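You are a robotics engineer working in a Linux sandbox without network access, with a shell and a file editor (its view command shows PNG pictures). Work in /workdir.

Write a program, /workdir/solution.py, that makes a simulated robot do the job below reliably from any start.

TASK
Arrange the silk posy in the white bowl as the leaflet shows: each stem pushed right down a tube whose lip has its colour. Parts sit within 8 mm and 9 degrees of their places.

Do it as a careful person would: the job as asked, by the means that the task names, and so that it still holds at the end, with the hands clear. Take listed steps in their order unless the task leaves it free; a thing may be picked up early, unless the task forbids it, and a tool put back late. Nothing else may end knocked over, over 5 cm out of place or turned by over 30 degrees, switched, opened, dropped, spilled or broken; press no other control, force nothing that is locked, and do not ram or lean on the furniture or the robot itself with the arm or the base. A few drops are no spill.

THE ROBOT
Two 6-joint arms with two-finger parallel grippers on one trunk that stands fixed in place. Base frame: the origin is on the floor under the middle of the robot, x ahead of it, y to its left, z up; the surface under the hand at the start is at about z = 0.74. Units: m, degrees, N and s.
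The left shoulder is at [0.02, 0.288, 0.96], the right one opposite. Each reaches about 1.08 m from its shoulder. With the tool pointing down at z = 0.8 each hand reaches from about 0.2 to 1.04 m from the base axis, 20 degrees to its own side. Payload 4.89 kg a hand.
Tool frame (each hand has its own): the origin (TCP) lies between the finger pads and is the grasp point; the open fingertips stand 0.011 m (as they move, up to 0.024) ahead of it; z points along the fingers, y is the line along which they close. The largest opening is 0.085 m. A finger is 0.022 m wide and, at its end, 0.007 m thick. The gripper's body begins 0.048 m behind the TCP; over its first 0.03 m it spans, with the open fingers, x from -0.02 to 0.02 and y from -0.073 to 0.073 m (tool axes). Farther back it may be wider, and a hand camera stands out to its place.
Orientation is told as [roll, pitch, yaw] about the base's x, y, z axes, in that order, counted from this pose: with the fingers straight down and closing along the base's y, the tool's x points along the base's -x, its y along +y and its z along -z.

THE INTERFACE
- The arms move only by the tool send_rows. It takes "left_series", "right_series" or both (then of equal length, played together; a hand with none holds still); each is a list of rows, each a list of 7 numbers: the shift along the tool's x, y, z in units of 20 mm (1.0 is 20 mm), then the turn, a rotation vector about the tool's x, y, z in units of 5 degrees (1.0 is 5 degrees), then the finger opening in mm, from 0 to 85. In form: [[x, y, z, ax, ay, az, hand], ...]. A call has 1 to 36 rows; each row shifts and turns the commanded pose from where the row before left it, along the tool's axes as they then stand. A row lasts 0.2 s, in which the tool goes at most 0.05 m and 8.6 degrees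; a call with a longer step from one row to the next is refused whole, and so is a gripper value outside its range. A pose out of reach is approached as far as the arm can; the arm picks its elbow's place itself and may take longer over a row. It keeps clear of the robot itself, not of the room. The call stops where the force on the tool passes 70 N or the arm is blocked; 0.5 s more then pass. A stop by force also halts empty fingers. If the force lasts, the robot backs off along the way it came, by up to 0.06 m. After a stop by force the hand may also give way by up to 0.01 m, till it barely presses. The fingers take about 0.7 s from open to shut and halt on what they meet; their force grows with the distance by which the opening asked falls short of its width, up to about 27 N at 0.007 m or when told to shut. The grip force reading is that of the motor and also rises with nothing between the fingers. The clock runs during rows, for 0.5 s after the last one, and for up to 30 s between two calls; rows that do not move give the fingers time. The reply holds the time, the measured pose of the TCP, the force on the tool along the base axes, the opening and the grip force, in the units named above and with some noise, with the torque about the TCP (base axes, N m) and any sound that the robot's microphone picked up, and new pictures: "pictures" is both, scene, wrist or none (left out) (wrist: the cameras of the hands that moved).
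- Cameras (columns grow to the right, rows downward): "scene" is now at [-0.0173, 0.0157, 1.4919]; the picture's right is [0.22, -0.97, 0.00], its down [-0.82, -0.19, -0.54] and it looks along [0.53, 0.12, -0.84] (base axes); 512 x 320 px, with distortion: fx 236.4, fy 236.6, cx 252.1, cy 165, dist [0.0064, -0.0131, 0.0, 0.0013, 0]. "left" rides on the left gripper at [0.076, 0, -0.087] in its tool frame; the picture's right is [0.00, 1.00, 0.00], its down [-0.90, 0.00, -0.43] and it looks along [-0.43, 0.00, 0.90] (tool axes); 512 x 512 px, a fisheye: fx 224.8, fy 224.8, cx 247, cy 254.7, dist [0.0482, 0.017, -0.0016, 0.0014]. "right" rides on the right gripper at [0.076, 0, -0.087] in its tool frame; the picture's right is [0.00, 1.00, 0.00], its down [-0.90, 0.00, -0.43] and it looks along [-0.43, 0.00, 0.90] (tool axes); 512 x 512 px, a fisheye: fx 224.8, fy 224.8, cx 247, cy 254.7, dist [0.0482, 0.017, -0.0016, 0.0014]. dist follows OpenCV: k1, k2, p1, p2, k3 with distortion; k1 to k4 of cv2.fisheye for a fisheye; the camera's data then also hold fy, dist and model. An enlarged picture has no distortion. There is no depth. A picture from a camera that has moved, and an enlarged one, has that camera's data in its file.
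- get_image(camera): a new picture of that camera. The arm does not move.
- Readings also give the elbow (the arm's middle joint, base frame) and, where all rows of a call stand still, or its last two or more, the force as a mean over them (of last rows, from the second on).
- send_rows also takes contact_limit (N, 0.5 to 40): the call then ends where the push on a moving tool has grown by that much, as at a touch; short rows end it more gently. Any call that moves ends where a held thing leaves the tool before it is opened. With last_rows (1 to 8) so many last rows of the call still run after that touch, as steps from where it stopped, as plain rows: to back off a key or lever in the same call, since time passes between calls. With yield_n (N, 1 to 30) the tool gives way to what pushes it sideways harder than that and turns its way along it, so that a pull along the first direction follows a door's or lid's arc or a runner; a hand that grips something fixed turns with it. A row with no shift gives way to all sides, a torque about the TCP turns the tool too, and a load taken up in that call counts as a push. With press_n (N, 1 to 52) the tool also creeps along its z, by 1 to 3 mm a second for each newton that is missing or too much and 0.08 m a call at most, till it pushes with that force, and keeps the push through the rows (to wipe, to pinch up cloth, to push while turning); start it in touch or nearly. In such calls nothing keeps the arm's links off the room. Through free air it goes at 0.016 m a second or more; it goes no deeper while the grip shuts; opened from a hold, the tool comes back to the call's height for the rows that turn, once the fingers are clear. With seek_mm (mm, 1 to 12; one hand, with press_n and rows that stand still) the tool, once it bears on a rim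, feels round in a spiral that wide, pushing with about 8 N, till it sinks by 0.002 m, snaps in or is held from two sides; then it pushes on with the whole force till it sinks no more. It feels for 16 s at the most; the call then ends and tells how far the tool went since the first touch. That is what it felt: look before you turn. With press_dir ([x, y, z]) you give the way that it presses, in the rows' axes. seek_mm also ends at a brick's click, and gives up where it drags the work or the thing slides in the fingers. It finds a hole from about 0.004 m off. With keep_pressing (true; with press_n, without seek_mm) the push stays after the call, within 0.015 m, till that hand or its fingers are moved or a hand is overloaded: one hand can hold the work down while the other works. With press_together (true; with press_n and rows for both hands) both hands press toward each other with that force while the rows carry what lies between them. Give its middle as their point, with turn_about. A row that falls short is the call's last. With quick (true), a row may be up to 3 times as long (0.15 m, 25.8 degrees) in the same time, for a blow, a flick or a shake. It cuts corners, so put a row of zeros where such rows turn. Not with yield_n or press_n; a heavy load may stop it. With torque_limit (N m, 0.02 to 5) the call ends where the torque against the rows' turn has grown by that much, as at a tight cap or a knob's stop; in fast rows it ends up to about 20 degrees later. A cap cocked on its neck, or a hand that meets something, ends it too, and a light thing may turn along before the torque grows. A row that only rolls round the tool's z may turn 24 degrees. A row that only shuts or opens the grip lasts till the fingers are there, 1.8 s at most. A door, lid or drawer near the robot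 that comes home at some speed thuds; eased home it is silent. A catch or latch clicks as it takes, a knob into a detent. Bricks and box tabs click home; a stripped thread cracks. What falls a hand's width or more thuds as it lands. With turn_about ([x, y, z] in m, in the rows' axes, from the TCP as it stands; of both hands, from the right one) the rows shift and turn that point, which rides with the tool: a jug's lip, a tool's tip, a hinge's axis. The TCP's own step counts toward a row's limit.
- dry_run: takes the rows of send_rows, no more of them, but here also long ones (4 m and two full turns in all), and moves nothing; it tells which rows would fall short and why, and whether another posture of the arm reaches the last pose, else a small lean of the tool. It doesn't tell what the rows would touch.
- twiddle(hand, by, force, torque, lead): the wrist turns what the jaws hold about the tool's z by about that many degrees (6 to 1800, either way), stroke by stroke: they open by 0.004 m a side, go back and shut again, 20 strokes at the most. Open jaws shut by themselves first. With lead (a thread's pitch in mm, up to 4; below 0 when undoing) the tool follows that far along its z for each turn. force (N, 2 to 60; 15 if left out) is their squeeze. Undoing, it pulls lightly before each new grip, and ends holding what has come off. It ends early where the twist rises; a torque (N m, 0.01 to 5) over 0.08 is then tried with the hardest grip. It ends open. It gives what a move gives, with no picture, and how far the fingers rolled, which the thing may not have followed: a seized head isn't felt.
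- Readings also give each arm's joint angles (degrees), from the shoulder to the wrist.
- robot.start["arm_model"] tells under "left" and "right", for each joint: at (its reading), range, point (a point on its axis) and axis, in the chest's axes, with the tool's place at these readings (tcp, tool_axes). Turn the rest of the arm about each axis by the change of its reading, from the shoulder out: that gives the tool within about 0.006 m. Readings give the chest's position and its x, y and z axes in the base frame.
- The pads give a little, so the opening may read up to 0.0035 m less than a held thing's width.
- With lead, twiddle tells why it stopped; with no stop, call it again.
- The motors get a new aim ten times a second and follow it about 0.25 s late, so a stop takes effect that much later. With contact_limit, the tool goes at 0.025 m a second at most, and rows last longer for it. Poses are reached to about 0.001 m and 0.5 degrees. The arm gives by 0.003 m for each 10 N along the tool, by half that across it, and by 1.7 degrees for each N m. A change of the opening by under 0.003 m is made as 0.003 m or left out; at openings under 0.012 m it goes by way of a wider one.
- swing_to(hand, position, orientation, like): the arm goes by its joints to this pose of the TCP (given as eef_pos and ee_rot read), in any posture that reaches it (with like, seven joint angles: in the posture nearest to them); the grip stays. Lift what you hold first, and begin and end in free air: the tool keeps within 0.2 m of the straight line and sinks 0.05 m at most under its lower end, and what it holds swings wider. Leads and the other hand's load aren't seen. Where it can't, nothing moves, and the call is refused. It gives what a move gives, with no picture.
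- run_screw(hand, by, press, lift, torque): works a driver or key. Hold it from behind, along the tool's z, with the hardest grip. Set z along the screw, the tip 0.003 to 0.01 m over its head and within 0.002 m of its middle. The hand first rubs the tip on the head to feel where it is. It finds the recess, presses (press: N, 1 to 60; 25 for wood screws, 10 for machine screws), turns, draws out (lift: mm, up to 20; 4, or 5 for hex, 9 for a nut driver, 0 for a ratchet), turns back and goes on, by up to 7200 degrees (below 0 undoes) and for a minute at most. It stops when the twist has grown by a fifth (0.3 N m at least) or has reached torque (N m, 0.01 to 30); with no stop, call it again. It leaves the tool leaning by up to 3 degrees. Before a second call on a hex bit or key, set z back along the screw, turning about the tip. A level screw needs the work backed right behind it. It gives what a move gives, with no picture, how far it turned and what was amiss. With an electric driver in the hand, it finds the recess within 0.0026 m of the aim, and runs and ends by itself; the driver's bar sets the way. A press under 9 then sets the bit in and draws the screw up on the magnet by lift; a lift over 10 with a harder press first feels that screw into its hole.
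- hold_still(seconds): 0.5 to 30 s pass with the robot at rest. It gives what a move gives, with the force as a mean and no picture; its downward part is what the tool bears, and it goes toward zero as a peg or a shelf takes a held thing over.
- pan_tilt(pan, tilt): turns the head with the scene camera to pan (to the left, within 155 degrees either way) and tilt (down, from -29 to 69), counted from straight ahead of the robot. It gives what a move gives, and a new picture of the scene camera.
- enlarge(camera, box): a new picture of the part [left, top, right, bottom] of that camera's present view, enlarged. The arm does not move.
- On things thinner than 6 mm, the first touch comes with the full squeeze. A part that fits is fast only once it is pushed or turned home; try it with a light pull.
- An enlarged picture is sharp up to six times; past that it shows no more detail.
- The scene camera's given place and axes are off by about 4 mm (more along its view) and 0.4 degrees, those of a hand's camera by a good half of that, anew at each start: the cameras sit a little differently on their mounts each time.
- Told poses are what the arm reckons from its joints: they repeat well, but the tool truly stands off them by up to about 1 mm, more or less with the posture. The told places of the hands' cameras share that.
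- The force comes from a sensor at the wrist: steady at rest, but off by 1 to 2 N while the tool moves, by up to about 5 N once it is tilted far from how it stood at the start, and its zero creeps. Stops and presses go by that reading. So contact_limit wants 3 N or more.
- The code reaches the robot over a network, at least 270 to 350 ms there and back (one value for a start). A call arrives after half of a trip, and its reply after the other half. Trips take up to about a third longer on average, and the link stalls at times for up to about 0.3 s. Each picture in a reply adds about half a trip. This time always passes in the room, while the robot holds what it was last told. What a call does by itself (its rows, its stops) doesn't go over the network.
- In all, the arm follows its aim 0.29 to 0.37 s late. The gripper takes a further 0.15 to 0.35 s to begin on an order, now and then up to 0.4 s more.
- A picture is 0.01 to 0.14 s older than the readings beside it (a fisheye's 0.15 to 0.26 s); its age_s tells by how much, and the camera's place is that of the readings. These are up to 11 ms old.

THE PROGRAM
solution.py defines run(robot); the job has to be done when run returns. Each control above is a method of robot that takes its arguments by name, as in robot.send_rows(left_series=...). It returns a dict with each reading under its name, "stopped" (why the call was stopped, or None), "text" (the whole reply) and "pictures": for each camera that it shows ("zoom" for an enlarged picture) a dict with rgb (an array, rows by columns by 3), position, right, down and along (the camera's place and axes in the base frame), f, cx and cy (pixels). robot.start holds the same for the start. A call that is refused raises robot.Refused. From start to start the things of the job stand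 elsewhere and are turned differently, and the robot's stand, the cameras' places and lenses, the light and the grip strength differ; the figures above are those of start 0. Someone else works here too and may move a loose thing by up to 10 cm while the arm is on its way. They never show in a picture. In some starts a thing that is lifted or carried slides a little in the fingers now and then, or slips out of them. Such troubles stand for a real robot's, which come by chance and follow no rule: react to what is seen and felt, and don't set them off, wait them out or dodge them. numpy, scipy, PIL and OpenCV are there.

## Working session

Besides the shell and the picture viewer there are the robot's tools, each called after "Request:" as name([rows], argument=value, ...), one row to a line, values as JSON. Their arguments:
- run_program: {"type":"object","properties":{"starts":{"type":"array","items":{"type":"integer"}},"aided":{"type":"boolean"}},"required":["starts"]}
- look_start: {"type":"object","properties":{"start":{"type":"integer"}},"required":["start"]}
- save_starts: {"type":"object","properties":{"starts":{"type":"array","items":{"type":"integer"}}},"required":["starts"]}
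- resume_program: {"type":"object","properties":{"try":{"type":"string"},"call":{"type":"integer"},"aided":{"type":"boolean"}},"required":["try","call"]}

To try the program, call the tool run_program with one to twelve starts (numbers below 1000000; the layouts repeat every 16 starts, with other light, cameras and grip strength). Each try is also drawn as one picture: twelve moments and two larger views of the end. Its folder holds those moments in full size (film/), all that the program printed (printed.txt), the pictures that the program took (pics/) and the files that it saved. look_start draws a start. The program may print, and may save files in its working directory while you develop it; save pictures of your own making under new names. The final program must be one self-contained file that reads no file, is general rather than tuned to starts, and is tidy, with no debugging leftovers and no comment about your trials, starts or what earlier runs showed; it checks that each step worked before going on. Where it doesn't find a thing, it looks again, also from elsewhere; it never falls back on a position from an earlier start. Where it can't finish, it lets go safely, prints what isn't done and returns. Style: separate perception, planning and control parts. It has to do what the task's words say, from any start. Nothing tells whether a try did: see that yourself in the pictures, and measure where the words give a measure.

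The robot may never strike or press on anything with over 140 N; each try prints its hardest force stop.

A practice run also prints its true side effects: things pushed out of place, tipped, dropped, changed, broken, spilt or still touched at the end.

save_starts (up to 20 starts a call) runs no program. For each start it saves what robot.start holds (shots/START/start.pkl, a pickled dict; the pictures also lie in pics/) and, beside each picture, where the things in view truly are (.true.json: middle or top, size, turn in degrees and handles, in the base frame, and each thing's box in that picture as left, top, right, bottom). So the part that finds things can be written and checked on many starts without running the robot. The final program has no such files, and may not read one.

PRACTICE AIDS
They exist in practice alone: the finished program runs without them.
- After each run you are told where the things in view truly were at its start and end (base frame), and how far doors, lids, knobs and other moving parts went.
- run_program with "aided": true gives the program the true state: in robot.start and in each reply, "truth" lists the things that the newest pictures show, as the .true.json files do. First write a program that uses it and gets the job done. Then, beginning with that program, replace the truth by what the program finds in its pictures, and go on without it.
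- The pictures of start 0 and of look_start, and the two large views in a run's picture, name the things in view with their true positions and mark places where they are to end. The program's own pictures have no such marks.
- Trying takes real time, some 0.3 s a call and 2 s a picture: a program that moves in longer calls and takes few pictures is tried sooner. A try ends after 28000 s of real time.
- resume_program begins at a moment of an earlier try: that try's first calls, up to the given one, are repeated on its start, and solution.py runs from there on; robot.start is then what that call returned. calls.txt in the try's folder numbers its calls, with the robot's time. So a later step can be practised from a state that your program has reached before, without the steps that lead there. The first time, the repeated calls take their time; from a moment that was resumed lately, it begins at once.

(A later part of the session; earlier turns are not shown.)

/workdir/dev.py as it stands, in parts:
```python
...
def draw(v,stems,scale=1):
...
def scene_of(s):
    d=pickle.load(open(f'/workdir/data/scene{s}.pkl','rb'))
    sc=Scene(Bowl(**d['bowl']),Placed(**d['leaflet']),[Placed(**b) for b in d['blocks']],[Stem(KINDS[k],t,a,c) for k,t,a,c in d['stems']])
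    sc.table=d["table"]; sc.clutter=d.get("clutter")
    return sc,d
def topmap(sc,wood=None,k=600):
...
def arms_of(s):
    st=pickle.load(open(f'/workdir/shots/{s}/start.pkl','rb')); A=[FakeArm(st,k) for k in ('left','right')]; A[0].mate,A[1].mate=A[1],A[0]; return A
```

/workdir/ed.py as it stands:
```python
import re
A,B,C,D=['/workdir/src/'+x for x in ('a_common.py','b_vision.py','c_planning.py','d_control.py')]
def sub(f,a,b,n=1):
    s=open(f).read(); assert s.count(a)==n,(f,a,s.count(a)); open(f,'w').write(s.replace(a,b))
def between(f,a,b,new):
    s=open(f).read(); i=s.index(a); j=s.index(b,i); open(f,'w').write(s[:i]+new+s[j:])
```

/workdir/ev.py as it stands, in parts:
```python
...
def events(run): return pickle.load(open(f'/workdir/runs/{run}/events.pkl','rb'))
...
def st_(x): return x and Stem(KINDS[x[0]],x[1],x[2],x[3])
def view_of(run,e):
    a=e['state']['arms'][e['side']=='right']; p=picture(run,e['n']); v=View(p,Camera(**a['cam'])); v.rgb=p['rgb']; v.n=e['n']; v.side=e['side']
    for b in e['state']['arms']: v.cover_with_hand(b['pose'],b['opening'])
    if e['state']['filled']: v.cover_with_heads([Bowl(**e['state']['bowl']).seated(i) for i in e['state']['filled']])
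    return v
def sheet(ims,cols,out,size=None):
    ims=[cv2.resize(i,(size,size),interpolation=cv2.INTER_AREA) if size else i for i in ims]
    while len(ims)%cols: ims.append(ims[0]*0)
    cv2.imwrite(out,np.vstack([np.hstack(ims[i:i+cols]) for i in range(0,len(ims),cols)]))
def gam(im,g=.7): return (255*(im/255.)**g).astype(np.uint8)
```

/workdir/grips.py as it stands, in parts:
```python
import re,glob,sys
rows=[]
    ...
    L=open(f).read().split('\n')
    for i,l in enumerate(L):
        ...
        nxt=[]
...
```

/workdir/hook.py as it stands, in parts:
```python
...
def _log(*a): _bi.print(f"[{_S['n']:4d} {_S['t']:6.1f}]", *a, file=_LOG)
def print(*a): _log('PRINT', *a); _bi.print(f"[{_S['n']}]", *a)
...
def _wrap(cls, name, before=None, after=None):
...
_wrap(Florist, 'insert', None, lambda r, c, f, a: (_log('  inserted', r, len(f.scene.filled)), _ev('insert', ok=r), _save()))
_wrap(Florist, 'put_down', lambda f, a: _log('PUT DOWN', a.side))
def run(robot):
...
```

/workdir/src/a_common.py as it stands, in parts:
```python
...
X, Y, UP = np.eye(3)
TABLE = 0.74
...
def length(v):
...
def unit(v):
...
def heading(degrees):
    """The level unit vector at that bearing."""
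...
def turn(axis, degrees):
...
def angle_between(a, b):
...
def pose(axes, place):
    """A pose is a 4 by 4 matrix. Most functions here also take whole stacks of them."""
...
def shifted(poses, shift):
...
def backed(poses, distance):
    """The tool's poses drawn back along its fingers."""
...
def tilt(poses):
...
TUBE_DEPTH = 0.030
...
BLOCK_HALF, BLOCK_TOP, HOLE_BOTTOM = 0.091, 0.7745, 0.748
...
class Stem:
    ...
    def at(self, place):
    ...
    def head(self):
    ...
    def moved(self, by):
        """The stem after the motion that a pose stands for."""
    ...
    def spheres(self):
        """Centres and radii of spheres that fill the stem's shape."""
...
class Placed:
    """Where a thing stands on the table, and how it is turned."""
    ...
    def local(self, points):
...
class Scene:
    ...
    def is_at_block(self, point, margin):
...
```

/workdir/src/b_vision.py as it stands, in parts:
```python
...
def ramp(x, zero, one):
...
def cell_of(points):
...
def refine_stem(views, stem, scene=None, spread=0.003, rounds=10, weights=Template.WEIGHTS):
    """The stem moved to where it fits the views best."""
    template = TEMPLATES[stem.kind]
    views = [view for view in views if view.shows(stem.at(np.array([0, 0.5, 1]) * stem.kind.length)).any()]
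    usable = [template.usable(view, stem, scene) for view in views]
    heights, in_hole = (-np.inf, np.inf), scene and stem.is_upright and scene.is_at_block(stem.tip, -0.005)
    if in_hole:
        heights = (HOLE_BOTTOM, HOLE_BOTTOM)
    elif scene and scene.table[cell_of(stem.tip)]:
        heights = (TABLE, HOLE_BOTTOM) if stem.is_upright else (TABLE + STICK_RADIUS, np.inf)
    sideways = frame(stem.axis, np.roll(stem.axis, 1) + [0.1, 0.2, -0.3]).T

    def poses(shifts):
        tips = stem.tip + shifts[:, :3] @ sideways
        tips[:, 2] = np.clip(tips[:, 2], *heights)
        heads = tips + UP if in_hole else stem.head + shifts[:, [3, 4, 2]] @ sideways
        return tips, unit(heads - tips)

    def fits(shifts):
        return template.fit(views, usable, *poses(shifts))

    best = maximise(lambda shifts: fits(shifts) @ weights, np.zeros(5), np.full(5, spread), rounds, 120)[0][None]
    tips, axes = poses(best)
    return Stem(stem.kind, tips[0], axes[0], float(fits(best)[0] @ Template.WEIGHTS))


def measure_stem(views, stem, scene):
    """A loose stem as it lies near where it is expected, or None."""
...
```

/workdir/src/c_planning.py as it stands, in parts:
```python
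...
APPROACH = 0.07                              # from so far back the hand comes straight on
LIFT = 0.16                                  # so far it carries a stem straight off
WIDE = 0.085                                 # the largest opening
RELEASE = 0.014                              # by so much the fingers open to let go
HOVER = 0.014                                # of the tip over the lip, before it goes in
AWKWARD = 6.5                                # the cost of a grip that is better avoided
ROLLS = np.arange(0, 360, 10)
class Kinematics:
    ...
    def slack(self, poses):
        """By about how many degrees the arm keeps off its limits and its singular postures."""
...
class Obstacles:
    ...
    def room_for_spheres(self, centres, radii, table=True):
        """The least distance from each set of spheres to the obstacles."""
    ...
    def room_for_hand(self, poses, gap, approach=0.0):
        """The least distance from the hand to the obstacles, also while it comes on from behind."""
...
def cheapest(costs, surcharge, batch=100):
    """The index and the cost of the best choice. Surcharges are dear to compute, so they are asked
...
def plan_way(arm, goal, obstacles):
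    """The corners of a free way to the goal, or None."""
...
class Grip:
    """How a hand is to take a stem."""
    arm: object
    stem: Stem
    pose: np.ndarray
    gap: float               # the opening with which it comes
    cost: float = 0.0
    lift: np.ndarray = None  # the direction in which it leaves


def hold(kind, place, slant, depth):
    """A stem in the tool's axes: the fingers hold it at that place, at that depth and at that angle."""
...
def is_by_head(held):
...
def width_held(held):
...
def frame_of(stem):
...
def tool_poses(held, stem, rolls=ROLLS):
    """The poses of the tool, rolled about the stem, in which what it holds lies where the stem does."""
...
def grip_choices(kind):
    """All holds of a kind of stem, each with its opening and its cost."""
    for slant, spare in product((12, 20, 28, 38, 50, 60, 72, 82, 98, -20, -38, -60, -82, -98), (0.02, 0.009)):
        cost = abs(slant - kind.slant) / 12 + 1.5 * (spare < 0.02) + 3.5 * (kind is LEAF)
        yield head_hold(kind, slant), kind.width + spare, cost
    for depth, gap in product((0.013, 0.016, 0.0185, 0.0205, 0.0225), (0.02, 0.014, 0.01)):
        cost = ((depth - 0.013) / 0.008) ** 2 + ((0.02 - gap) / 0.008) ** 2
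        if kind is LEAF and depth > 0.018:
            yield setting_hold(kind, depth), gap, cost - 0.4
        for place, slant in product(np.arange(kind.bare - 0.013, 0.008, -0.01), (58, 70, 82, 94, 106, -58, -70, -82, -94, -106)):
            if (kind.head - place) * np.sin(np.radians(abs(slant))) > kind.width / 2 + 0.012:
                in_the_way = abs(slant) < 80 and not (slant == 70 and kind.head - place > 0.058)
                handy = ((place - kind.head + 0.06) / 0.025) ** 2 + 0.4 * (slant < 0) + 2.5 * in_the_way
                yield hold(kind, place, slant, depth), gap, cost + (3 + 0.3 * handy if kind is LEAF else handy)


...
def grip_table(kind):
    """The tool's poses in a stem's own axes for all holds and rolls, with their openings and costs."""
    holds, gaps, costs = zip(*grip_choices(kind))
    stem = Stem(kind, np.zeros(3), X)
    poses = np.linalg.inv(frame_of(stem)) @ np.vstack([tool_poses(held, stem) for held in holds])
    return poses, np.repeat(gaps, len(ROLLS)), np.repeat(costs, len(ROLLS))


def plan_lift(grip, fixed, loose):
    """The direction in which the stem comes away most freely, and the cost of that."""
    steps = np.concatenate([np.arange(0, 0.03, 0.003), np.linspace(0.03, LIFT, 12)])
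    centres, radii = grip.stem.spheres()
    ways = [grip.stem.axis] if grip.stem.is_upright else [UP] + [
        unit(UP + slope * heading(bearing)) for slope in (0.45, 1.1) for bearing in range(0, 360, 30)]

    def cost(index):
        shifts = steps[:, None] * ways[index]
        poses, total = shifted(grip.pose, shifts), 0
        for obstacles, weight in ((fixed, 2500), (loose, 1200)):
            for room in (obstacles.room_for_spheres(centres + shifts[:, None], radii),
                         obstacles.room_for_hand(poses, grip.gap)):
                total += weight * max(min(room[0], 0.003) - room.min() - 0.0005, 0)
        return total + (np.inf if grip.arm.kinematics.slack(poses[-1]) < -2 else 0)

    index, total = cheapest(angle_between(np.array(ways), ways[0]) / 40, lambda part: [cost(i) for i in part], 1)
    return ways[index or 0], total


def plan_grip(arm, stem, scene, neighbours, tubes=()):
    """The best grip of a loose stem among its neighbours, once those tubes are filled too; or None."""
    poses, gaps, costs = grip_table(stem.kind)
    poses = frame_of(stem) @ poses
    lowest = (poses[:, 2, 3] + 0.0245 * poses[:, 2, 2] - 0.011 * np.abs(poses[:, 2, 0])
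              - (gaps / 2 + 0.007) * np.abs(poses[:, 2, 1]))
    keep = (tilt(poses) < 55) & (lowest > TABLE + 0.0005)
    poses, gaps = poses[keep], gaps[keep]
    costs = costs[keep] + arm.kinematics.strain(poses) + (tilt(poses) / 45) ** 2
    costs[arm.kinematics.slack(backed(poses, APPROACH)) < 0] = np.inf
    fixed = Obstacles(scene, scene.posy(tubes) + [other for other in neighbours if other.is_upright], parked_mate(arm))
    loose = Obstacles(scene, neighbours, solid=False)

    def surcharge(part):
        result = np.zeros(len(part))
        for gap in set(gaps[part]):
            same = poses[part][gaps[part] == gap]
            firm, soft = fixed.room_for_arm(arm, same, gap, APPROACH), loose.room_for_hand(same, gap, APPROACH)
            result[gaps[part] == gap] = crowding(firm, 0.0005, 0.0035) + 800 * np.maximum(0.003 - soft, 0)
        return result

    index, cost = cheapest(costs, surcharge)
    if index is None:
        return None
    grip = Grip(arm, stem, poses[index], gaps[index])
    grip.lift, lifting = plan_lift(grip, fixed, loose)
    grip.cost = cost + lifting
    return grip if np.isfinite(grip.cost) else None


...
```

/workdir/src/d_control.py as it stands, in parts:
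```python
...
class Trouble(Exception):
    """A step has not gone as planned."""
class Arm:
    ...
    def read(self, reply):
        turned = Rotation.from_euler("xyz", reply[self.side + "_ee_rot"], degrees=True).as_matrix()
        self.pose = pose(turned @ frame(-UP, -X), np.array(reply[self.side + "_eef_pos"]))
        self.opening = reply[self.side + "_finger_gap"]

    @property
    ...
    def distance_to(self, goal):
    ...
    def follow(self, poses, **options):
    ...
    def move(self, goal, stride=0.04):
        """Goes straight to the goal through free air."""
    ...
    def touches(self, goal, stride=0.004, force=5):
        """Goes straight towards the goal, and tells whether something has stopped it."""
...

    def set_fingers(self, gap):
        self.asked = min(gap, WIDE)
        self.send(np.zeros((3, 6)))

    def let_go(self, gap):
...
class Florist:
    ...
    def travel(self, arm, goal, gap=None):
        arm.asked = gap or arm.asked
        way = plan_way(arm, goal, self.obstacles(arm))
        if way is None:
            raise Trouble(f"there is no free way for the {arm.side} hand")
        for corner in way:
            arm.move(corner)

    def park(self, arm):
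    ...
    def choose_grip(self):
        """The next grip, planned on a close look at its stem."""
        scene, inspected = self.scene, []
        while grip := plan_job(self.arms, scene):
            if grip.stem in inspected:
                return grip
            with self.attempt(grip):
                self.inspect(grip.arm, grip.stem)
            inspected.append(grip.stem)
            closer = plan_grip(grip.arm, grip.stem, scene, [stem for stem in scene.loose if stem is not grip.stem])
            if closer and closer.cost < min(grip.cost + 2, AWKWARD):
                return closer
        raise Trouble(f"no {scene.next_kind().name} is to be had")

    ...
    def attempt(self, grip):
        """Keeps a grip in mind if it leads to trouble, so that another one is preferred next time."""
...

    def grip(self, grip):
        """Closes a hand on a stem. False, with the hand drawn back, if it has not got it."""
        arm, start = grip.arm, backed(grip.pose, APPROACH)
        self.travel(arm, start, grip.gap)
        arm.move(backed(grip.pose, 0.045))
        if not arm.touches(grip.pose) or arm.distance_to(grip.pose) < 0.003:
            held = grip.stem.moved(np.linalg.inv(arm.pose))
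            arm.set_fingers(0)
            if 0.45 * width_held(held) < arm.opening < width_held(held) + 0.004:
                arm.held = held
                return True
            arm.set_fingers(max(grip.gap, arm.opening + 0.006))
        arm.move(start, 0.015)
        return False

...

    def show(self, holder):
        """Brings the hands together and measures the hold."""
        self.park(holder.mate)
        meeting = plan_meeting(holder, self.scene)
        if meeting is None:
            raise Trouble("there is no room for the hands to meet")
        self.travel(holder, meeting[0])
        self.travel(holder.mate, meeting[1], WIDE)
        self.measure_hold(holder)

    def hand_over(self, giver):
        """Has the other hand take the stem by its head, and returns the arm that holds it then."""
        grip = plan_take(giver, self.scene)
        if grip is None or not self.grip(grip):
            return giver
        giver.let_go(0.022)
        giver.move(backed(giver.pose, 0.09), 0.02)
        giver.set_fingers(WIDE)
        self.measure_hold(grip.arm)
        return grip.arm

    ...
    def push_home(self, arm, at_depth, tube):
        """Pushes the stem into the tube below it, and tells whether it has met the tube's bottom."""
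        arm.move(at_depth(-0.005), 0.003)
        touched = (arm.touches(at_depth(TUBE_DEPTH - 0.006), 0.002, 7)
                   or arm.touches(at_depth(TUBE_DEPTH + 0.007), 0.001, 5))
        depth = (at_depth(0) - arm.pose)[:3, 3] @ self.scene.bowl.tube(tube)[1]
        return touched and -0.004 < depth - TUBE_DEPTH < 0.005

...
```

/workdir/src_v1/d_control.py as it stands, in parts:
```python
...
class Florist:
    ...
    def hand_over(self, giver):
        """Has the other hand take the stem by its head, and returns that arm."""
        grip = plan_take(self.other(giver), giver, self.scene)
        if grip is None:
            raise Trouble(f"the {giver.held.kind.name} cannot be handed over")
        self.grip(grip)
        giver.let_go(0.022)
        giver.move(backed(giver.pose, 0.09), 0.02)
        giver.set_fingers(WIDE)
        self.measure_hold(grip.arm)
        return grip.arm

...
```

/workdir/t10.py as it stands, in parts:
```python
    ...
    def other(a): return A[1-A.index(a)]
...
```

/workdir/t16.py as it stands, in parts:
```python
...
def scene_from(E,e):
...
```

```bash
cd /workdir && cat t16.py dev.py ev.py; ls runs | tail -20; free -m
```

```text
from ev import *
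def scene_from(E,e):
    s=e['state']; stock=[x for x in E if x['tag']=='stock' and x['n']<=e['n']][-1]
    return Scene(Bowl(**s['bowl']),s['leaflet'] and Placed(**s['leaflet']),[Placed(**b) for b in s['blocks']],[st_(x) for x in s['loose']],s['filled'],stock['table'],stock['clutter'])
if __name__=='__main__':
  for run in sys.argv[1:]:
    E=events(run); looks={e['n']:e for e in E if e['tag']=='look'}; o=[]
    for e in E:
        if e['tag']=='stem' and st_(e['before']).is_upright and e['after']:
            sc=scene_from(E,e); V=[view_of(run,looks[n]) for n in e['views']]; x=st_(e['before']); old=st_(e['after'])
            sc.loose=[y for y in sc.loose if length(y.head-x.head)>.001]
            new=measure_stem(V,x,sc); ts=[np.array(t['centre']) for t in e['truth'] if t['name']==x.kind.name]; t=min(ts,key=lambda t:length(t-x.at(.06)))
            o.append(f"{x.kind.name[:3]} old {length((old.head-t)[:2])*1000:.1f} ({angle_between(old.axis,UP):.1f}) new {length((new.head-t)[:2])*1000:.1f} {old.score:.2f}/{new.score:.2f}")
    print(run,*o,sep=' | ')
import glob,pickle,time,sys
for f in sorted(glob.glob('/workdir/src/[a-d]_*.py')): exec(compile(open(f).read(),f,'exec'))
def load(s):
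    log=pickle.load(open(f'/workdir/data/survey{s}.pkl','rb')); cams={k:Camera() for k in ('left','right')}
    for k in cams: cams[k].cast=colour_cast([r['pictures']['zoom'] for n,r in log if n=='survey' and r['side']==k])
    V={'survey':[],'calib':[]}
    for n,r in log:
        v=View(r['pictures']['zoom'],cams[r['side']]); v.rgb=r['pictures']['zoom']['rgb']; v.side=r['side']; V[n].append(v)
    truth={}
    for n,r in log:
        for t in r['truth']: truth[(t['name'],tuple(t['centre']))]=t
    return V['survey'],V['calib'],cams,list(truth.values())
def loadc(s):
    S,C,cams,T=load(s); b,c,_=pickle.load(open('/workdir/data/calib.pkl','rb'))[s]
    for k in cams: cams[k].shift,cams[k].twist=c[k]
    for v in S+C: v.remount()
    return S,C,Bowl(**b),T
COL={LEAF:(0,255,0),LAVENDER:(255,0,200),CREAM:(0,255,255),PINK:(255,160,255),RED:(0,0,255)}
def draw(v,stems,scale=1):
    im=cv2.resize(v.rgb[...,::-1],None,fx=scale,fy=scale,interpolation=cv2.INTER_CUBIC)
    for st in stems:
        uv=np.round(((v.project(st.at(np.array([0,st.kind.bare,st.kind.head,st.kind.length])))+.5)*scale-.5)*16).astype(int)
        if np.abs(uv).max()>3e4*scale: continue
        cv2.line(im,tuple(uv[0]),tuple(uv[3]),COL[st.kind],1,cv2.LINE_AA,4)
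        for p in uv: cv2.circle(im,tuple(p),24,(255,255,255),-1,cv2.LINE_AA,4)
        cv2.putText(im,f'{st.score:.2f}',tuple(uv[2]//16+[8,-8]),0,.4,(255,255,0))
    return im
def scene_of(s):
    d=pickle.load(open(f'/workdir/data/scene{s}.pkl','rb'))
    sc=Scene(Bowl(**d['bowl']),Placed(**d['leaflet']),[Placed(**b) for b in d['blocks']],[Stem(KINDS[k],t,a,c) for k,t,a,c in d['stems']])
    sc.table=d["table"]; sc.clutter=d.get("clutter")
    return sc,d
def topmap(sc,wood=None,k=600):
    W,H=int(1.4*k),int(.8*k); px=lambda p:(int((.84-p[1])*k),int((.96-p[0])*k))
    im=np.zeros((H,W,3),np.uint8)
    if wood is not None: im[:]=cv2.resize((wood[::-1,::-1]*70).astype(np.uint8),(W,H))[...,None]
    for b in sc.blocks: cv2.polylines(im,[np.array([px(b.centre+heading(b.yaw+45+a)*BLOCK_HALF*2**.5) for a in (0,90,180,270)])],True,(80,160,220))
    cv2.circle(im,px(sc.bowl.centre),int(k*BOWL_RADIUS),(255,255,255))
    l=sc.leaflet; cv2.line(im,px(l.centre+heading(l.yaw+90)*.213),px(l.centre-heading(l.yaw+90)*.213),(255,255,255))
    for st in sc.loose+[sc.bowl.seated(i) for i in sc.filled]:
        for c,r in zip(*st.spheres()): cv2.circle(im,px(c),max(1,int(r*k)),COL[st.kind],1)
        if st.tip[2]>.756 or (st.head[2]>.772 and not st.is_upright): cv2.putText(im,f'{(st.tip[2]-TABLE)*1000:.0f}/{(st.head[2]-TABLE)*1000:.0f}',px(st.head),0,.35,(255,255,0))
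    return im
class FakeArm:
    def __init__(s,st,side):
        s.side=side; s.kinematics=Kinematics(st['arm_model'][side],np.array(st['chest position'])); s.gap=.085; s.held=None
        s.rest=pose(frame(-UP,-X),[.42,.62 if side=='left' else -.5,1.08]); s.pose=s.rest
def arms_of(s):
    st=pickle.load(open(f'/workdir/shots/{s}/start.pkl','rb')); A=[FakeArm(st,k) for k in ('left','right')]; A[0].mate,A[1].mate=A[1],A[0]; return A
from dev import *
import json
def events(run): return pickle.load(open(f'/workdir/runs/{run}/events.pkl','rb'))
@cache
def picmap(run):
    import os
    calls=[int(l.split()[0]) for l in open(f'/workdir/runs/{run}/calls.txt') if 'enlarge' in l]
    pics=sorted(int(f.split('_')[0]) for f in os.listdir(f'/workdir/runs/{run}/pics') if f.endswith('zoom.png'))
    assert len(calls)==len(pics),(len(calls),len(pics))
    return dict(zip(calls,pics))
def picture(run,n):
    n=picmap(run)[n]
    d=json.load(open(f'/workdir/runs/{run}/pics/{n:03d}_zoom.json')); d['rgb']=cv2.imread(f'/workdir/runs/{run}/pics/{n:03d}_zoom.png')[...,::-1].copy(); return d
def st_(x): return x and Stem(KINDS[x[0]],x[1],x[2],x[3])
def view_of(run,e):
    a=e['state']['arms'][e['side']=='right']; p=picture(run,e['n']); v=View(p,Camera(**a['cam'])); v.rgb=p['rgb']; v.n=e['n']; v.side=e['side']
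    for b in e['state']['arms']: v.cover_with_hand(b['pose'],b['opening'])
    if e['state']['filled']: v.cover_with_heads([Bowl(**e['state']['bowl']).seated(i) for i in e['state']['filled']])
    return v
def sheet(ims,cols,out,size=None):
    ims=[cv2.resize(i,(size,size),interpolation=cv2.INTER_AREA) if size else i for i in ims]
    while len(ims)%cols: ims.append(ims[0]*0)
    cv2.imwrite(out,np.vstack([np.hstack(ims[i:i+cols]) for i in range(0,len(ims),cols)]))
def gam(im,g=.7): return (255*(im/255.)**g).astype(np.uint8)
011_start5
012_start0
012_start11
012_start14
012_start15
012_start3
012_start6
013_start15
014_start15
015_start11
015_start4
016_start17
016_start18
016_start23
016_start24
016_start25
016_start26
016_start27
016_start29
017_start17
               total        used        free      shared  buff/cache   available
Mem:            3984         277        3787          13          86        3706
Swap:              0           0           0
```

```bash
cd /workdir && export OMP_NUM_THREADS=1 && cat > t17.py <<'E'
from t16 import *
import os
for run in sorted(os.listdir('runs')):
    if not os.path.exists(f'runs/{run}/events.pkl'): continue
    try: E=events(run)
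    except Exception: continue
    o=[]
    for e in E:
        if e['tag']=='stock':
            s=e['state']; B=[Placed(**b) for b in s['blocks']]
            for x in map(st_,s['loose']):
                if x.is_upright:
                    l=min((b.local(x.tip) for b in B),key=lambda l:np.abs(l[:2]).max())
                    o.append(f"{x.kind.name[:3]} {np.round(l[:2]*1000).astype(int).tolist()} {angle_between(x.axis,UP):.0f}")
            break
    print(run,*o,sep=' | ')
E
python3 t17.py
```

```text
008_start5 | lav [-71, -74] 1 | lav [-70, -75] 1 | lav [1, 72] 3 | lav [0, 72] 2
009_start4 | lav [-75, -73] 3 | lav [0, 71] 3 | lav [-2, 74] 1 | lav [-71, -75] 1
009_start5 | lav [-75, -74] 3 | lav [-1, 74] 0 | lav [-73, -72] 2 | lav [1, 72] 2
012_start0 | lav [-1, 73] 1 | lav [0, 72] 2 | lav [-74, -72] 4 | lav [-76, -75] 3
012_start11 | lav [-1, 72] 1 | lav [1, 72] 2 | lav [-75, -73] 3 | lav [-70, -74] 1
012_start14 | lav [0, 76] 1 | lav [2, 74] 2 | lav [-75, -79] 3 | lav [-70, -73] 2
012_start15 | lav [-1, 72] 2 | lav [0, 72] 2 | lav [-70, -74] 2 | lav [-70, -75] 1
012_start3 | lav [2, 75] 3 | lav [1, 76] 1 | lav [-71, -78] 4 | lav [-70, -73] 1
012_start6 | lea [-82, 82] 8 | lav [-2, 72] 1 | lav [0, 72] 2 | lav [-75, -73] 3 | lav [-71, -74] 1
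016_start17 | lav [-2, 74] 2 | lav [-74, -75] 3 | lav [-1, 74] 1 | lav [-70, -71] 3
016_start18 | lav [2, 74] 3 | lav [-75, -75] 3 | lav [-71, -74] 2 | lav [-1, 76] 1
016_start23 | lav [2, 73] 2 | lav [-1, 76] 1 | lav [-74, -72] 4 | lav [-75, -75] 2
016_start24 | lav [2, 75] 3 | lav [-72, -76] 3 | lav [0, 71] 3 | lav [-75, -72] 3
016_start25 | lav [-1, 73] 2 | lav [1, 78] 3 | lav [-70, -71] 4 | lav [-70, -74] 1
016_start26 | lav [-75, -74] 2 | lav [-75, -72] 3 | lav [3, 76] 3 | lav [3, 75] 2
016_start27 | lav [-1, 72] 1 | lav [-1, 73] 2 | lav [-74, -73] 3 | lav [-71, -75] 2
016_start29 | lav [2, 74] 2 | lav [1, 77] 1 | lav [-70, -72] 3 | lav [-72, -79] 4 | cre [74, 0] 2
```

```bash
cd /workdir && export OMP_NUM_THREADS=1 && cat > t18.py <<'E'
from t16 import *
run='012_start6'
E=events(run); looks={e['n']:e for e in E if e['tag']=='look'}; ims=[]
for e in E:
    if e['tag']=='stem' and e['before'][0]==0 and st_(e['before']).is_upright and e['after']:
        sc=scene_from(E,e); V=[view_of(run,looks[n]) for n in e['views']]; x=st_(e['before']); old=st_(e['after'])
        sc.loose=[y for y in sc.loose if length(y.head-x.head)>.001]
        new=measure_stem(V,x,sc); t=min([t for t in e['truth'] if t['name']==x.kind.name],key=lambda t:length(np.array(t['centre'])-x.at(.06)))
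        b=min(sc.blocks,key=lambda b:length(b.centre-x.tip))
        print(t, b.local(old.tip),b.local(old.head),old.score,b.local(new.tip),new.score,b.local(np.array(t['centre'])))
        ims+=[gam(draw(v,[old,new])) for v in V]
sheet(ims[:3],3,'/tmp/a.png')
E
python3 t18.py
```

```text
{'name': 'leaf sprig', 'centre': [0.392, -0.027, 0.801], 'size': [0.037, 0.038, 0.122], 'yaw': 57.0, 'tilt': 5, 'foot_top_z': [0.738, 0.865]} [-0.06991452  0.08636021  0.00033952] [-0.07135216  0.09302328  0.09509466] 0.6201689319918914 [-0.07036968  0.09921235  0.00493129] 0.6238883136826701 [-0.07008368  0.09417121  0.061     ]
```

View /tmp/a.png

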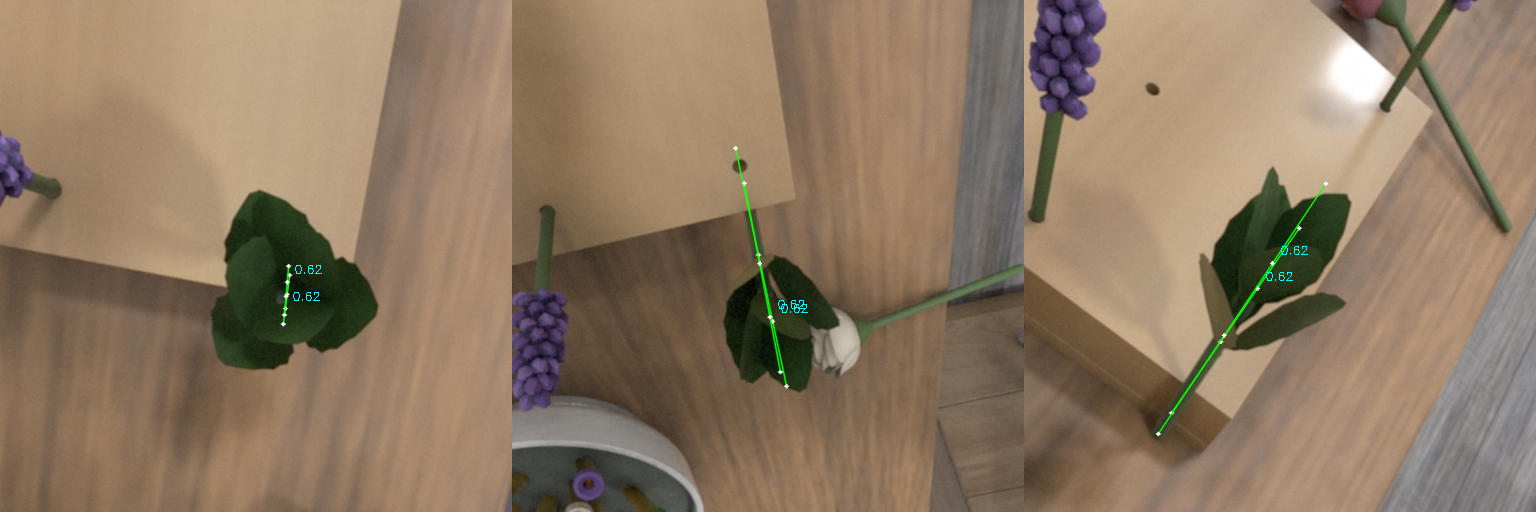

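```bash
cd /workdir && export OMP_NUM_THREADS=1 && cp -r src src_v3 && cat > e1.py <<'E'
from ed import *
sub(B,"""    heights, in_hole = (-np.inf, np.inf), scene and stem.is_upright and scene.is_at_block(stem.tip, -0.005)
""","""    heights, in_hole = (-np.inf, np.inf), scene and stem.is_upright and scene.is_at_block(stem.at(0.035), -0.008)
""")
sub(D,"""        self.opening = reply[self.side + "_finger_gap"]
""","""        self.opening, self.force = reply[self.side + "_finger_gap"], np.array(reply[self.side + "_contact_force"])
""")
sub(D,"""    def set_fingers(self, gap):
""","""    def weigh(self):
        \"\"\"The downward force on the hand at rest.\"\"\"
        self.read(self.robot.hold_still(seconds=0.5))
        return -self.force[2]

    def set_fingers(self, gap):
""")
sub(D,"""        arm.asked = gap or arm.asked
        way = plan_way(arm, goal, self.obstacles(arm))
""","""        \"\"\"Goes to the goal round all that is known. From a tight spot an empty hand first draws back.\"\"\"
        obstacles = self.obstacles(arm)
        if not arm.held and obstacles.room_for_hand(arm.pose, gap or arm.gap) < 0.003:
            arm.touches(backed(arm.pose, APPROACH), 0.01)
        arm.asked = gap or arm.asked
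        way = plan_way(arm, goal, obstacles)
""")
sub(D,"""            if 0.45 * width_held(held) < arm.opening < width_held(held) + 0.004:
""","""            if (0.45 if is_by_head(held) else 0.8) * width_held(held) < arm.opening < width_held(held) + 0.004:
""")
sub(D,"-0.004 < depth - TUBE_DEPTH < 0.005","-0.004 < depth - TUBE_DEPTH < 0.0035")
sub(C,"""        cost = ((depth - 0.013) / 0.008) ** 2 + ((0.02 - gap) / 0.008) ** 2
""","""        cost = ((depth - 0.013) / 0.008) ** 2 + ((0.02 - gap) / 0.008) ** 2 + 1.5 * (depth > 0.021)
""")
sub(C,"0.0205, 0.0225)","0.0205, 0.022)")
E
python3 e1.py && python3 t16.py 012_start6 016_start27 && cat t10.py all.sh && python3 grips.py 016 | tail -40
```

```text
012_start6 | lea old 1.7 (4.1) new 7.1 0.62/0.62 | lav old 0.5 (1.7) new 0.8 0.66/0.64 | lav old 0.8 (1.4) new 0.2 0.67/0.64 | lav old 1.2 (1.7) new 0.3 0.66/0.63 | lav old 1.4 (2.7) new 0.3 0.62/0.63 | lav old 1.4 (2.1) new 0.4 0.73/0.70
016_start27 | lav old 0.9 (1.6) new 0.4 0.73/0.69 | lav old 2.8 (2.9) new 1.5 0.67/0.64 | lav old 1.8 (3.4) new 0.9 0.68/0.65 | lav old 1.4 (0.8) new 1.4 0.71/0.70
from dev import *
import dev
def desc(g):
    h=g.stem.moved(np.linalg.inv(g.pose)); sl=np.degrees(np.arctan2(-h.axis[0],-h.axis[2])); pl=-h.tip[0]/h.axis[0]; d=h.tip[2]+pl*h.axis[2]
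    return f'{"H" if is_by_head(h) else "s"} cost {g.cost:.1f} pl {pl*1000:.0f} sl {sl:.0f} d {d*1000:.1f} gap {g.gap*1000:.0f} tilt {tilt(g.pose):.0f} lift {angle_between(g.lift,UP):.0f}'
def sim(s,verbose=False):
    sc,d=scene_of(s); A=arms_of(s); t0=time.time(); worst=0; tl=[]
    def other(a): return A[1-A.index(a)]
    def go(a,goal,tag):
        o=other(a); w=plan_way(a,goal,Obstacles(sc,sc.posy()+sc.loose+([o.held.moved(o.pose)] if o.held else []),body_of(o,o.pose)))
        if w is None: pickle.dump((a.side,a.pose,a.gap,a.held and (KINDS.index(a.held.kind),a.held.tip,a.held.axis),goal,sc.filled,[(KINDS.index(x.kind),x.tip,x.axis) for x in sc.loose]),open(f'/tmp/way{s}.pkl','wb'))
        if w is None: print(s,'  NO WAY',tag,a.side,a.pose[:3,3].round(2),goal[:3,3].round(2))
        elif verbose and len(w)>1: print('    way',tag,len(w))
        a.pose=goal
    for n in range(26):
        if not sc.next_kind(): break
        t1=time.time(); g=plan_job(A,sc); worst=max(worst,time.time()-t1)
        if g is None: print(s,'  STUCK',sc.next_kind().name,[x.head.round(3) for x in sc.loose if x.kind is sc.next_kind()]); break
        a=g.arm; b=other(a); st=g.stem; aside=st.kind is not sc.next_kind() or (st.kind is LEAF and not is_ready(st.moved(np.linalg.inv(g.pose))))
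        if verbose or aside or g.cost>6: print(s,'aside' if aside else 'take',st.kind.name,st.head.round(3),a.side,desc(g))
        go(b,b.rest,'park'); a.gap=g.gap; go(a,backed(g.pose,APPROACH),'pick')
        a.held=st.moved(np.linalg.inv(g.pose)); sc.loose.remove(st); a.pose=shifted(g.pose,g.lift*LIFT); a.gap=st.kind.width if is_by_head(a.held) else .004
        if not aside:
            m=plan_meeting(a,sc)
            if m is None: print(s,'  NO MEETING',desc(g)); aside=True
            else:
                go(a,m[0],'meet'); b.gap=WIDE; go(b,m[1],'view')
                if verbose: print('    meet',a.held.moved(a.pose).head.round(2),tilt(m).round())
                if not is_ready(a.held):
                    t=plan_take(a,sc)
                    if t is None: print(s,'  NO TAKE',desc(g)); aside=True
                    else:
                        b.gap=t.gap; go(b,backed(t.pose,APPROACH),'take'); b.pose=t.pose; b.held=t.stem.moved(np.linalg.inv(t.pose)); b.gap=st.kind.width; a.held=None; a.pose=backed(a.pose,.09); a.gap=WIDE; a,b=b,a
                go(b,b.rest,'park2')
        if not aside:
            p=plan_insertion(a,a.held,sc)
            if p is None: print(s,'  NO INSERT',a.side,sc.free_tubes(st.kind),desc(g)); aside=True
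            else:
                se=sc.bowl.seated(p[0]); P=tool_poses(a.held,se,np.array([p[1]]))[0]; go(a,shifted(P,se.axis*(TUBE_DEPTH+HOVER)+UP*.04),'insert'); tl.append(int(tilt(P)))
                if verbose: print('    insert',a.side,p,tilt(P).round(),Obstacles(sc,sc.posy()+sc.loose).room_for_hand(P,st.kind.width+RELEASE,APPROACH).round(4),a.kinematics.slack(P).round())
                a.pose=backed(P,APPROACH); a.held=None; sc.filled.add(p[0])
        if aside:
            t1=time.time(); P=plan_put_down(a,sc); worst=max(worst,time.time()-t1)
            if P is None: print(s,'  NO PUT DOWN'); break
            go(a,shifted(P,UP*APPROACH),'down'); x=a.held.moved(P); print(s,'   put at',x.head.round(3),x.tip.round(3),tilt(P).round()); x.tip[2]=TABLE+STICK_RADIUS; sc.loose.append(x); a.held=None; a.pose=backed(P,APPROACH)
    print(s,'filled',len(sc.filled),'time',round(time.time()-t0),'worst',round(worst,1),'tilts',*tl)
if __name__=='__main__':
    for s in map(int,sys.argv[1:]): sim(s,len(sys.argv)==2)
python3 $1 0 1 2 3 4 5 6 7 > o1.txt 2>&1 & python3 $1 8 9 10 11 12 13 14 15 > o2.txt 2>&1; wait; cat o1.txt o2.txt
104
15.9 016_start17  741 pink 80.6 82.0 0.02 1 0.02 None the right hand has not got the pink rose.
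18.9 016_start18   78 leaf 51.7 64.0 0.02 17 0.0045 None the leaf sprig has slipped out of the left ha
20.3 016_start18  494 pink 91.2 -82.0 0.02 20 0.0048 None the pink rose has slipped out of the left han
22.3 016_start18  373 cream 61.5 82.0 0.02 20 0.0048 (0, ' 20.7') None
22.3 016_start18  455 cream 71.5 82.0 0.014 30 0.0045 (-1, ' 21.9') None
22.3 016_start23  182 pink 81.5 82.0 0.014 30 0.0049 None None
22.3 016_start24  424 cream 71.5 82.0 0.01 40 0.0046 (0, ' 21.9') None
22.3 016_start25  429 cream 71.5 82.0 0.014 40 0.0048 (0, ' 21.4') None
22.4 016_start26  487 cream 49.3 94.0 0.02 16 0.0032 None the cream rose has slipped out of the left ha
Counter({16: 32, 19: 25, 20: 18, 18: 16, 13: 6, 22: 6, 21: 1})
```

```bash
cd /workdir && export OMP_NUM_THREADS=1 && cat > t19.py <<'E'
from dev import *
sc,d=scene_of(12); A=arms_of(12)
for x in sc.loose:
    if x.kind is LEAF:
        b=min(sc.blocks,key=lambda b:length(b.centre-x.tip))
        print(x.head.round(3),'tip',(b.local(x.tip)*1000).round(),'head',(b.local(x.head)*1000).round(), [ (g:=plan_grip(a,x,sc,n)) and round(g.cost,1) for n in ([],[y for y in sc.loose if y is not x]) for a in A])
cv2.imwrite('/tmp/a.png',topmap(sc,sc.table,900))
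E
python3 t19.py
```

```text
[0.354 0.1   0.757] tip [-37. 162.   2.] head [-109.  221.   17.] [np.float64(2.1), np.float64(1.3), np.float64(2.1), np.float64(1.3)]
[ 0.349 -0.092  0.75 ] tip [-114.  -66.    4.] head [-113.   29.   10.] [np.float64(5.5), np.float64(5.5), np.float64(5.5), np.float64(5.5)]
[0.605 0.385 0.757] tip [236. -77.   2.] head [143. -84.  17.] [np.float64(3.7), np.float64(10.0), np.float64(3.7), np.float64(10.0)]
[0.38  0.361 0.757] tip [ 10. -93.   2.] head [ -82. -110.   17.] [None, None, None, None]
```

```bash
cd /workdir && export OMP_NUM_THREADS=1 && cat > e2.py <<'E'
from ed import *
sub(B,"""        heights = (TABLE, HOLE_BOTTOM) if stem.is_upright else""","""        heights = (TABLE, TABLE) if stem.is_upright else""")
sub(C,"""WIDE = 0.085                                 # the largest opening
""","""DRAG = 0.035                                 # so far it drags a stem that it cannot get round
WIDE, NARROW = 0.085, 0.004                  # the largest opening, and the one for dragging
""")
sub(C,'''    """How a hand is to take a stem."""''','''    """How a hand is to take a stem, or else to press on its stick and drag it clear."""''')
sub(C,"""    lift: np.ndarray = None  # the direction in which it leaves
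""","""    away: np.ndarray = None  # the direction in which it leaves

    @property
    def drags(self):
        return self.gap == NARROW
""")
between(C,'''    holds, gaps, costs = zip(*grip_choices(kind))''','''def plan_grip(''','''    stem = Stem(kind, np.zeros(3), X)
    choices = [(tool_poses(held, stem), gap, cost) for held, gap, cost in grip_choices(kind)]
    for back, quarter, aside in product((0.012, 0.022, 0.032), (90, -90), np.arange(-0.008, 0.009, 0.004)):
        poses = tool_poses(hold(kind, kind.bare - back, 90, 0.0268), stem) @ pose(turn(UP, quarter), aside * Y)
        choices.append((poses, NARROW, AWKWARD + 1 + 20 * back + (aside / 0.008) ** 2))
    poses, gaps, costs = zip(*choices)
    return np.linalg.inv(frame_of(stem)) @ np.vstack(poses), np.repeat(gaps, len(ROLLS)), np.repeat(costs, len(ROLLS))


def plan_way_out(grip, fixed, loose):
    """The direction in which the stem comes away most freely, and the cost of that."""
    centres, radii = grip.stem.spheres()
    if grip.drags:
        steps, ways = np.linspace(0, DRAG, 10), heading(ROLLS[::2])
        ends = centres + DRAG * ways[:, None]
        overhang = ~ndimage.binary_erosion(fixed.scene.table, iterations=4)[cell_of(ends)]
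        costs = 20 * overhang.mean(1) + 3 * ramp(fixed.room_for_spheres(ends, radii, table=False), DRAG, 0)
    else:
        steps = np.concatenate([np.arange(0, 0.03, 0.003), np.linspace(0.03, LIFT, 12)])
        ways = np.array([grip.stem.axis] if grip.stem.is_upright else [UP] + [
            unit(UP + slope * heading(bearing)) for slope in (0.45, 1.1) for bearing in range(0, 360, 30)])
        costs = angle_between(ways, ways[0]) / 40

    def rubbing(index):
        shifts = steps[:, None] * ways[index]
        poses, total = shifted(grip.pose, shifts), 0
        for obstacles, weight in ((fixed, 2500), (loose, 1200)):
            for room in (obstacles.room_for_spheres(centres + shifts[:, None], radii),
                         obstacles.room_for_hand(poses, grip.gap)):
                total += weight * max(min(room[0], 0.003) - room.min() - 0.0005, 0)
        return total + (np.inf if grip.arm.kinematics.slack(poses[-1]) < -2 else 0)

    index, total = cheapest(costs, lambda part: [rubbing(i) for i in part], 1)
    return ways[index or 0], total


''')
sub(C,"""    keep = (tilt(poses) < 55) & (lowest > TABLE + 0.0005)
""","""    keep = (tilt(poses) < np.where(gaps == NARROW, 25, 55)) & (lowest > TABLE + 0.0005)
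""")
sub(C,"""    grip.lift, lifting = plan_lift(grip, fixed, loose)
    grip.cost = cost + lifting
""","""    grip.away, leaving = plan_way_out(grip, fixed, loose)
    grip.cost = cost + leaving
""")
between(D,'''    def grip(self, grip):''','''    def show(self, holder):''','''    def reach(self, grip):
        """Brings the hand near to a grip, from where it comes straight on."""
        self.travel(grip.arm, backed(grip.pose, APPROACH), grip.gap)
        grip.arm.move(backed(grip.pose, 0.045))

    def grip(self, grip):
        """Comes on and closes the hand on a stem. False, with the hand drawn back, if it has not got it."""
        arm = grip.arm
        if not arm.touches(grip.pose) or arm.distance_to(grip.pose) < 0.003:
            held = grip.stem.moved(np.linalg.inv(arm.pose))
            arm.set_fingers(0)
            if (0.45 if is_by_head(held) else 0.8) * width_held(held) < arm.opening < width_held(held) + 0.004:
                arm.held = held
                return True
            arm.set_fingers(max(grip.gap, arm.opening + 0.006))
        arm.move(backed(grip.pose, APPROACH), 0.015)
        return False

    def pick(self, grip):
        """Takes a loose stem up. One that sticks, and would take its block along, is put back."""
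        arm, name = grip.arm, grip.stem.kind.name
        self.reach(grip)
        tare = arm.weigh()
        if not self.grip(grip):
            raise Trouble(f"the {arm.side} hand has not got the {name}")
        if arm.touches(shifted(grip.pose, grip.away * 0.03), force=12) or arm.weigh() > tare + 1.5:
            arm.touches(grip.pose, force=12)
            arm.let_go(grip.gap)
            arm.move(backed(arm.pose, APPROACH), 0.015)
            raise Trouble(f"the {name} does not come free")
        self.scene.loose.remove(grip.stem)
        arm.move(shifted(grip.pose, grip.away * LIFT), 0.025)

    def drag(self, grip):
        """Presses the fingertips lightly on a stick, and drags the stem along the table."""
        arm, stem = grip.arm, grip.stem
        self.reach(grip)
        bears = arm.touches(backed(grip.pose, -0.006), 0.002, 3) and arm.distance_to(grip.pose) < 0.006
        if bears:
            arm.follow(arm.kinematics.between(arm.pose, shifted(arm.pose, grip.away * DRAG), 0.002), press_n=4)
            stem.tip = stem.tip + grip.away * DRAG
        arm.move(backed(arm.pose, APPROACH), 0.01)
        if not bears:
            raise Trouble(f"the {arm.side} hand has not met the {stem.kind.name}")

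''')
sub(D,"""        if grip is None or not self.grip(grip):
            return giver
""","""        if grip is None:
            return giver
        self.reach(grip)
        if not self.grip(grip):
            return giver
""")
sub(D,"""        with self.attempt(grip):
            self.pick(grip)
""","""        with self.attempt(grip):
            self.park(arm.mate)
            if grip.drags:
                return self.drag(grip)
            self.pick(grip)
""")
sub('t10.py',"g.lift","g.away",2)
sub('t10.py',"""        a=g.arm; b=other(a); st=g.stem;""","""        if g.drags: print(s,'DRAG',g.stem.kind.name,g.stem.head.round(3),g.arm.side,round(g.cost,1),g.away.round(2),tilt(g.pose).round()); g.stem.tip=g.stem.tip+DRAG*g.away; continue
        a=g.arm; b=other(a); st=g.stem;""")
sub('hook.py',"_wrap(Florist, 'put_down'","""_wrap(Florist, 'drag', lambda f, g: _log('DRAG', g.arm.side, g.stem.kind.name, g.stem.head.round(3), g.away.round(2), f'cost {g.cost:.1f} tilt {tilt(g.pose):.0f}'))
_wrap(Arm, 'weigh', None, lambda r, c, a: _log('  weigh', round(r, 2)))
_wrap(Florist, 'put_down'""")
E
python3 e2.py && python3 t16.py 012_start6 && python3 t19.py && time python3 t10.py 12 12 | head -20; grep -n "hold_still\|def " mock.py
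```

```text
012_start6 | lea old 1.7 (4.1) new 2.1 0.62/0.61 | lav old 0.5 (1.7) new 0.8 0.66/0.64 | lav old 0.8 (1.4) new 0.2 0.67/0.64 | lav old 1.2 (1.7) new 0.3 0.66/0.63 | lav old 1.4 (2.7) new 0.3 0.62/0.63 | lav old 1.4 (2.1) new 0.4 0.73/0.70
[0.354 0.1   0.757] tip [-37. 162.   2.] head [-109.  221.   17.] [np.float64(2.1), np.float64(1.3), np.float64(2.1), np.float64(1.3)]
[ 0.349 -0.092  0.75 ] tip [-114.  -66.    4.] head [-113.   29.   10.] [np.float64(5.5), np.float64(5.5), np.float64(5.5), np.float64(5.5)]
[0.605 0.385 0.757] tip [236. -77.   2.] head [143. -84.  17.] [np.float64(3.7), np.float64(10.0), np.float64(3.7), np.float64(10.0)]
[0.38  0.361 0.757] tip [ 10. -93.   2.] head [ -82. -110.   17.] [np.float64(8.3), np.float64(8.3), np.float64(9.3), np.float64(9.3)]
12 aside leaf sprig [0.605 0.385 0.757] left s cost 3.7 pl 50 sl -82 d 18.5 gap 20 tilt 1 lift 0
12    put at [0.64  0.304 0.761] [0.64  0.398 0.746] 1.0
12 aside leaf sprig [ 0.349 -0.092  0.75 ] right s cost 5.5 pl 50 sl 82 d 20.5 gap 14 tilt 4 lift 0
12    put at [ 0.416 -0.272  0.761] [ 0.463 -0.353  0.746] 1.0
12 DRAG leaf sprig [0.38  0.361 0.757] left 9.3 [ 0.77 -0.64  0.  ] 13.0
12 aside leaf sprig [0.406 0.338 0.757] left s cost 3.7 pl 50 sl -82 d 18.5 gap 20 tilt 1 lift 0
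12    put at [0.608 0.304 0.761] [0.655 0.385 0.746] 1.0
12 filled 17 time 28 worst 2.4 tilts 28 28 28 28 2 2 2 12 4 4 4 9 14 13 13 14 11
12 aside leaf sprig [0.605 0.385 0.757] left s cost 3.7 pl 50 sl -82 d 18.5 gap 20 tilt 1 lift 0
12    put at [0.64  0.304 0.761] [0.64  0.398 0.746] 1.0
12 aside leaf sprig [ 0.349 -0.092  0.75 ] right s cost 5.5 pl 50 sl 82 d 20.5 gap 14 tilt 4 lift 0
12    put at [ 0.416 -0.272  0.761] [ 0.463 -0.353  0.746] 1.0
12 DRAG leaf sprig [0.38  0.361 0.757] left 9.3 [ 0.77 -0.64  0.  ] 13.0
12 aside leaf sprig [0.406 0.338 0.757] left s cost 3.7 pl 50 sl -82 d 18.5 gap 20 tilt 1 lift 0
12    put at [0.608 0.304 0.761] [0.655 0.385 0.746] 1.0
12 filled 17 time 27 worst 1.5 tilts 28 28 28 28 2 2 2 12 4 4 4 9 14 13 13 14 11
5:    def __init__(s,n):
7:    def send_rows(s,**k):
18:    def enlarge(s,camera,box):
22:def go(n):
24:    def stock():
28:    def grip(g): m.grip=g; return old(g)
real	0m56.044s
user	0m55.564s
sys	0m0.168s
```

```bash
cd /workdir && cat mock.py
```

```text
import dev
from dev import *
class Mock:
    class Refused(Exception): pass
    def __init__(s,n):
        s.start=pickle.load(open(f'/workdir/shots/{n}/start.pkl','rb')); s.rep={k:v for k,v in s.start.items() if k.startswith(('left','right'))}; s.t=0; s.n=0; s.gap={'left':.085,'right':.085}
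    def send_rows(s,**k):
        s.n+=1; side='left' if 'left_series' in k else 'right'; rows=np.array(k[side+'_series']); a=s.F.arms[side=='right']; P=a.pose.copy(); stopped=None
        assert len(rows)<=36 and length(rows[:,:3]).max()*.02<=.05 and length(rows[:,3:6]).max()*5<=8.6 and 0<=rows[0,6]<=85,rows
        for r in rows:
            P=P@pose(Rotation.from_rotvec(r[3:6]*5,degrees=True).as_matrix(),r[:3]*.02); s.t+=.2 if 'contact_limit' not in k else max(.2,length(r[:3])*.02/.025)
            if a.held and 'contact_limit' in k and min(length(a.held.moved(P).tip-s.F.scene.bowl.seated(i).tip) for i in range(17))<.001: stopped='touch'; break
        s.t+=.8; s.rep[side+'_eef_pos']=P[:3,3].round(4); s.rep[side+'_ee_rot']=Rotation.from_matrix(P[:3,:3]@np.diag([-1,1,-1.])).as_euler('xyz',degrees=True).round(1)
        g=rows[0,6]/1000
        if g>0: s.gap[side]=g
        elif not a.held and s.gap[side]>0.005: s.gap[side]=.0044 if s.gap[side]<.021 else s.grip.stem.kind.width
        s.rep[side+'_finger_gap']=s.gap[side]; return dict(s.rep,stopped=stopped,t=s.t)
    def enlarge(s,camera,box):
        s.n+=1; s.t+=.5; assert 0<=min(box) and max(box)<=512,box
        a=s.F.arms[camera=='right']; R=a.pose[:3,:3]@CAMERA_AXES
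        return dict(pictures=dict(zoom=dict(rgb=np.zeros((512,512,3),np.uint8),position=carried(a.pose,CAMERA_PLACE[None])[0],right=R[:,0],down=R[:,1],along=R[:,2],f=400,cx=256,cy=400)))
def go(n):
    m=Mock(n); F=m.F=Florist(m); sc,d=scene_of(n); t0=time.time(); first=[1]
    def stock():
        F.survey()
        if first: vars(F.scene).update(vars(sc)); F.calibrated=True; first.pop()
    F.take_stock=stock; old=F.grip
    def grip(g): m.grip=g; return old(g)
    F.grip=grip
    dev.measure_stem=lambda v,x,sc:x; dev.measure_held=lambda v,x:x; dev.refine_bowl=lambda v,b:b; dev.colour_cast=lambda p:np.zeros(2); dev.has_shifted=lambda *a:False; dev.is_seated=lambda *a:True
    r=F.arrange(); F.withdraw(); print(n,r,'filled',len(F.scene.filled),'robot t',round(m.t),'calls',m.n,'cpu',round(time.time()-t0))
if __name__=='__main__':
    for n in map(int,sys.argv[1:]): go(n)
```

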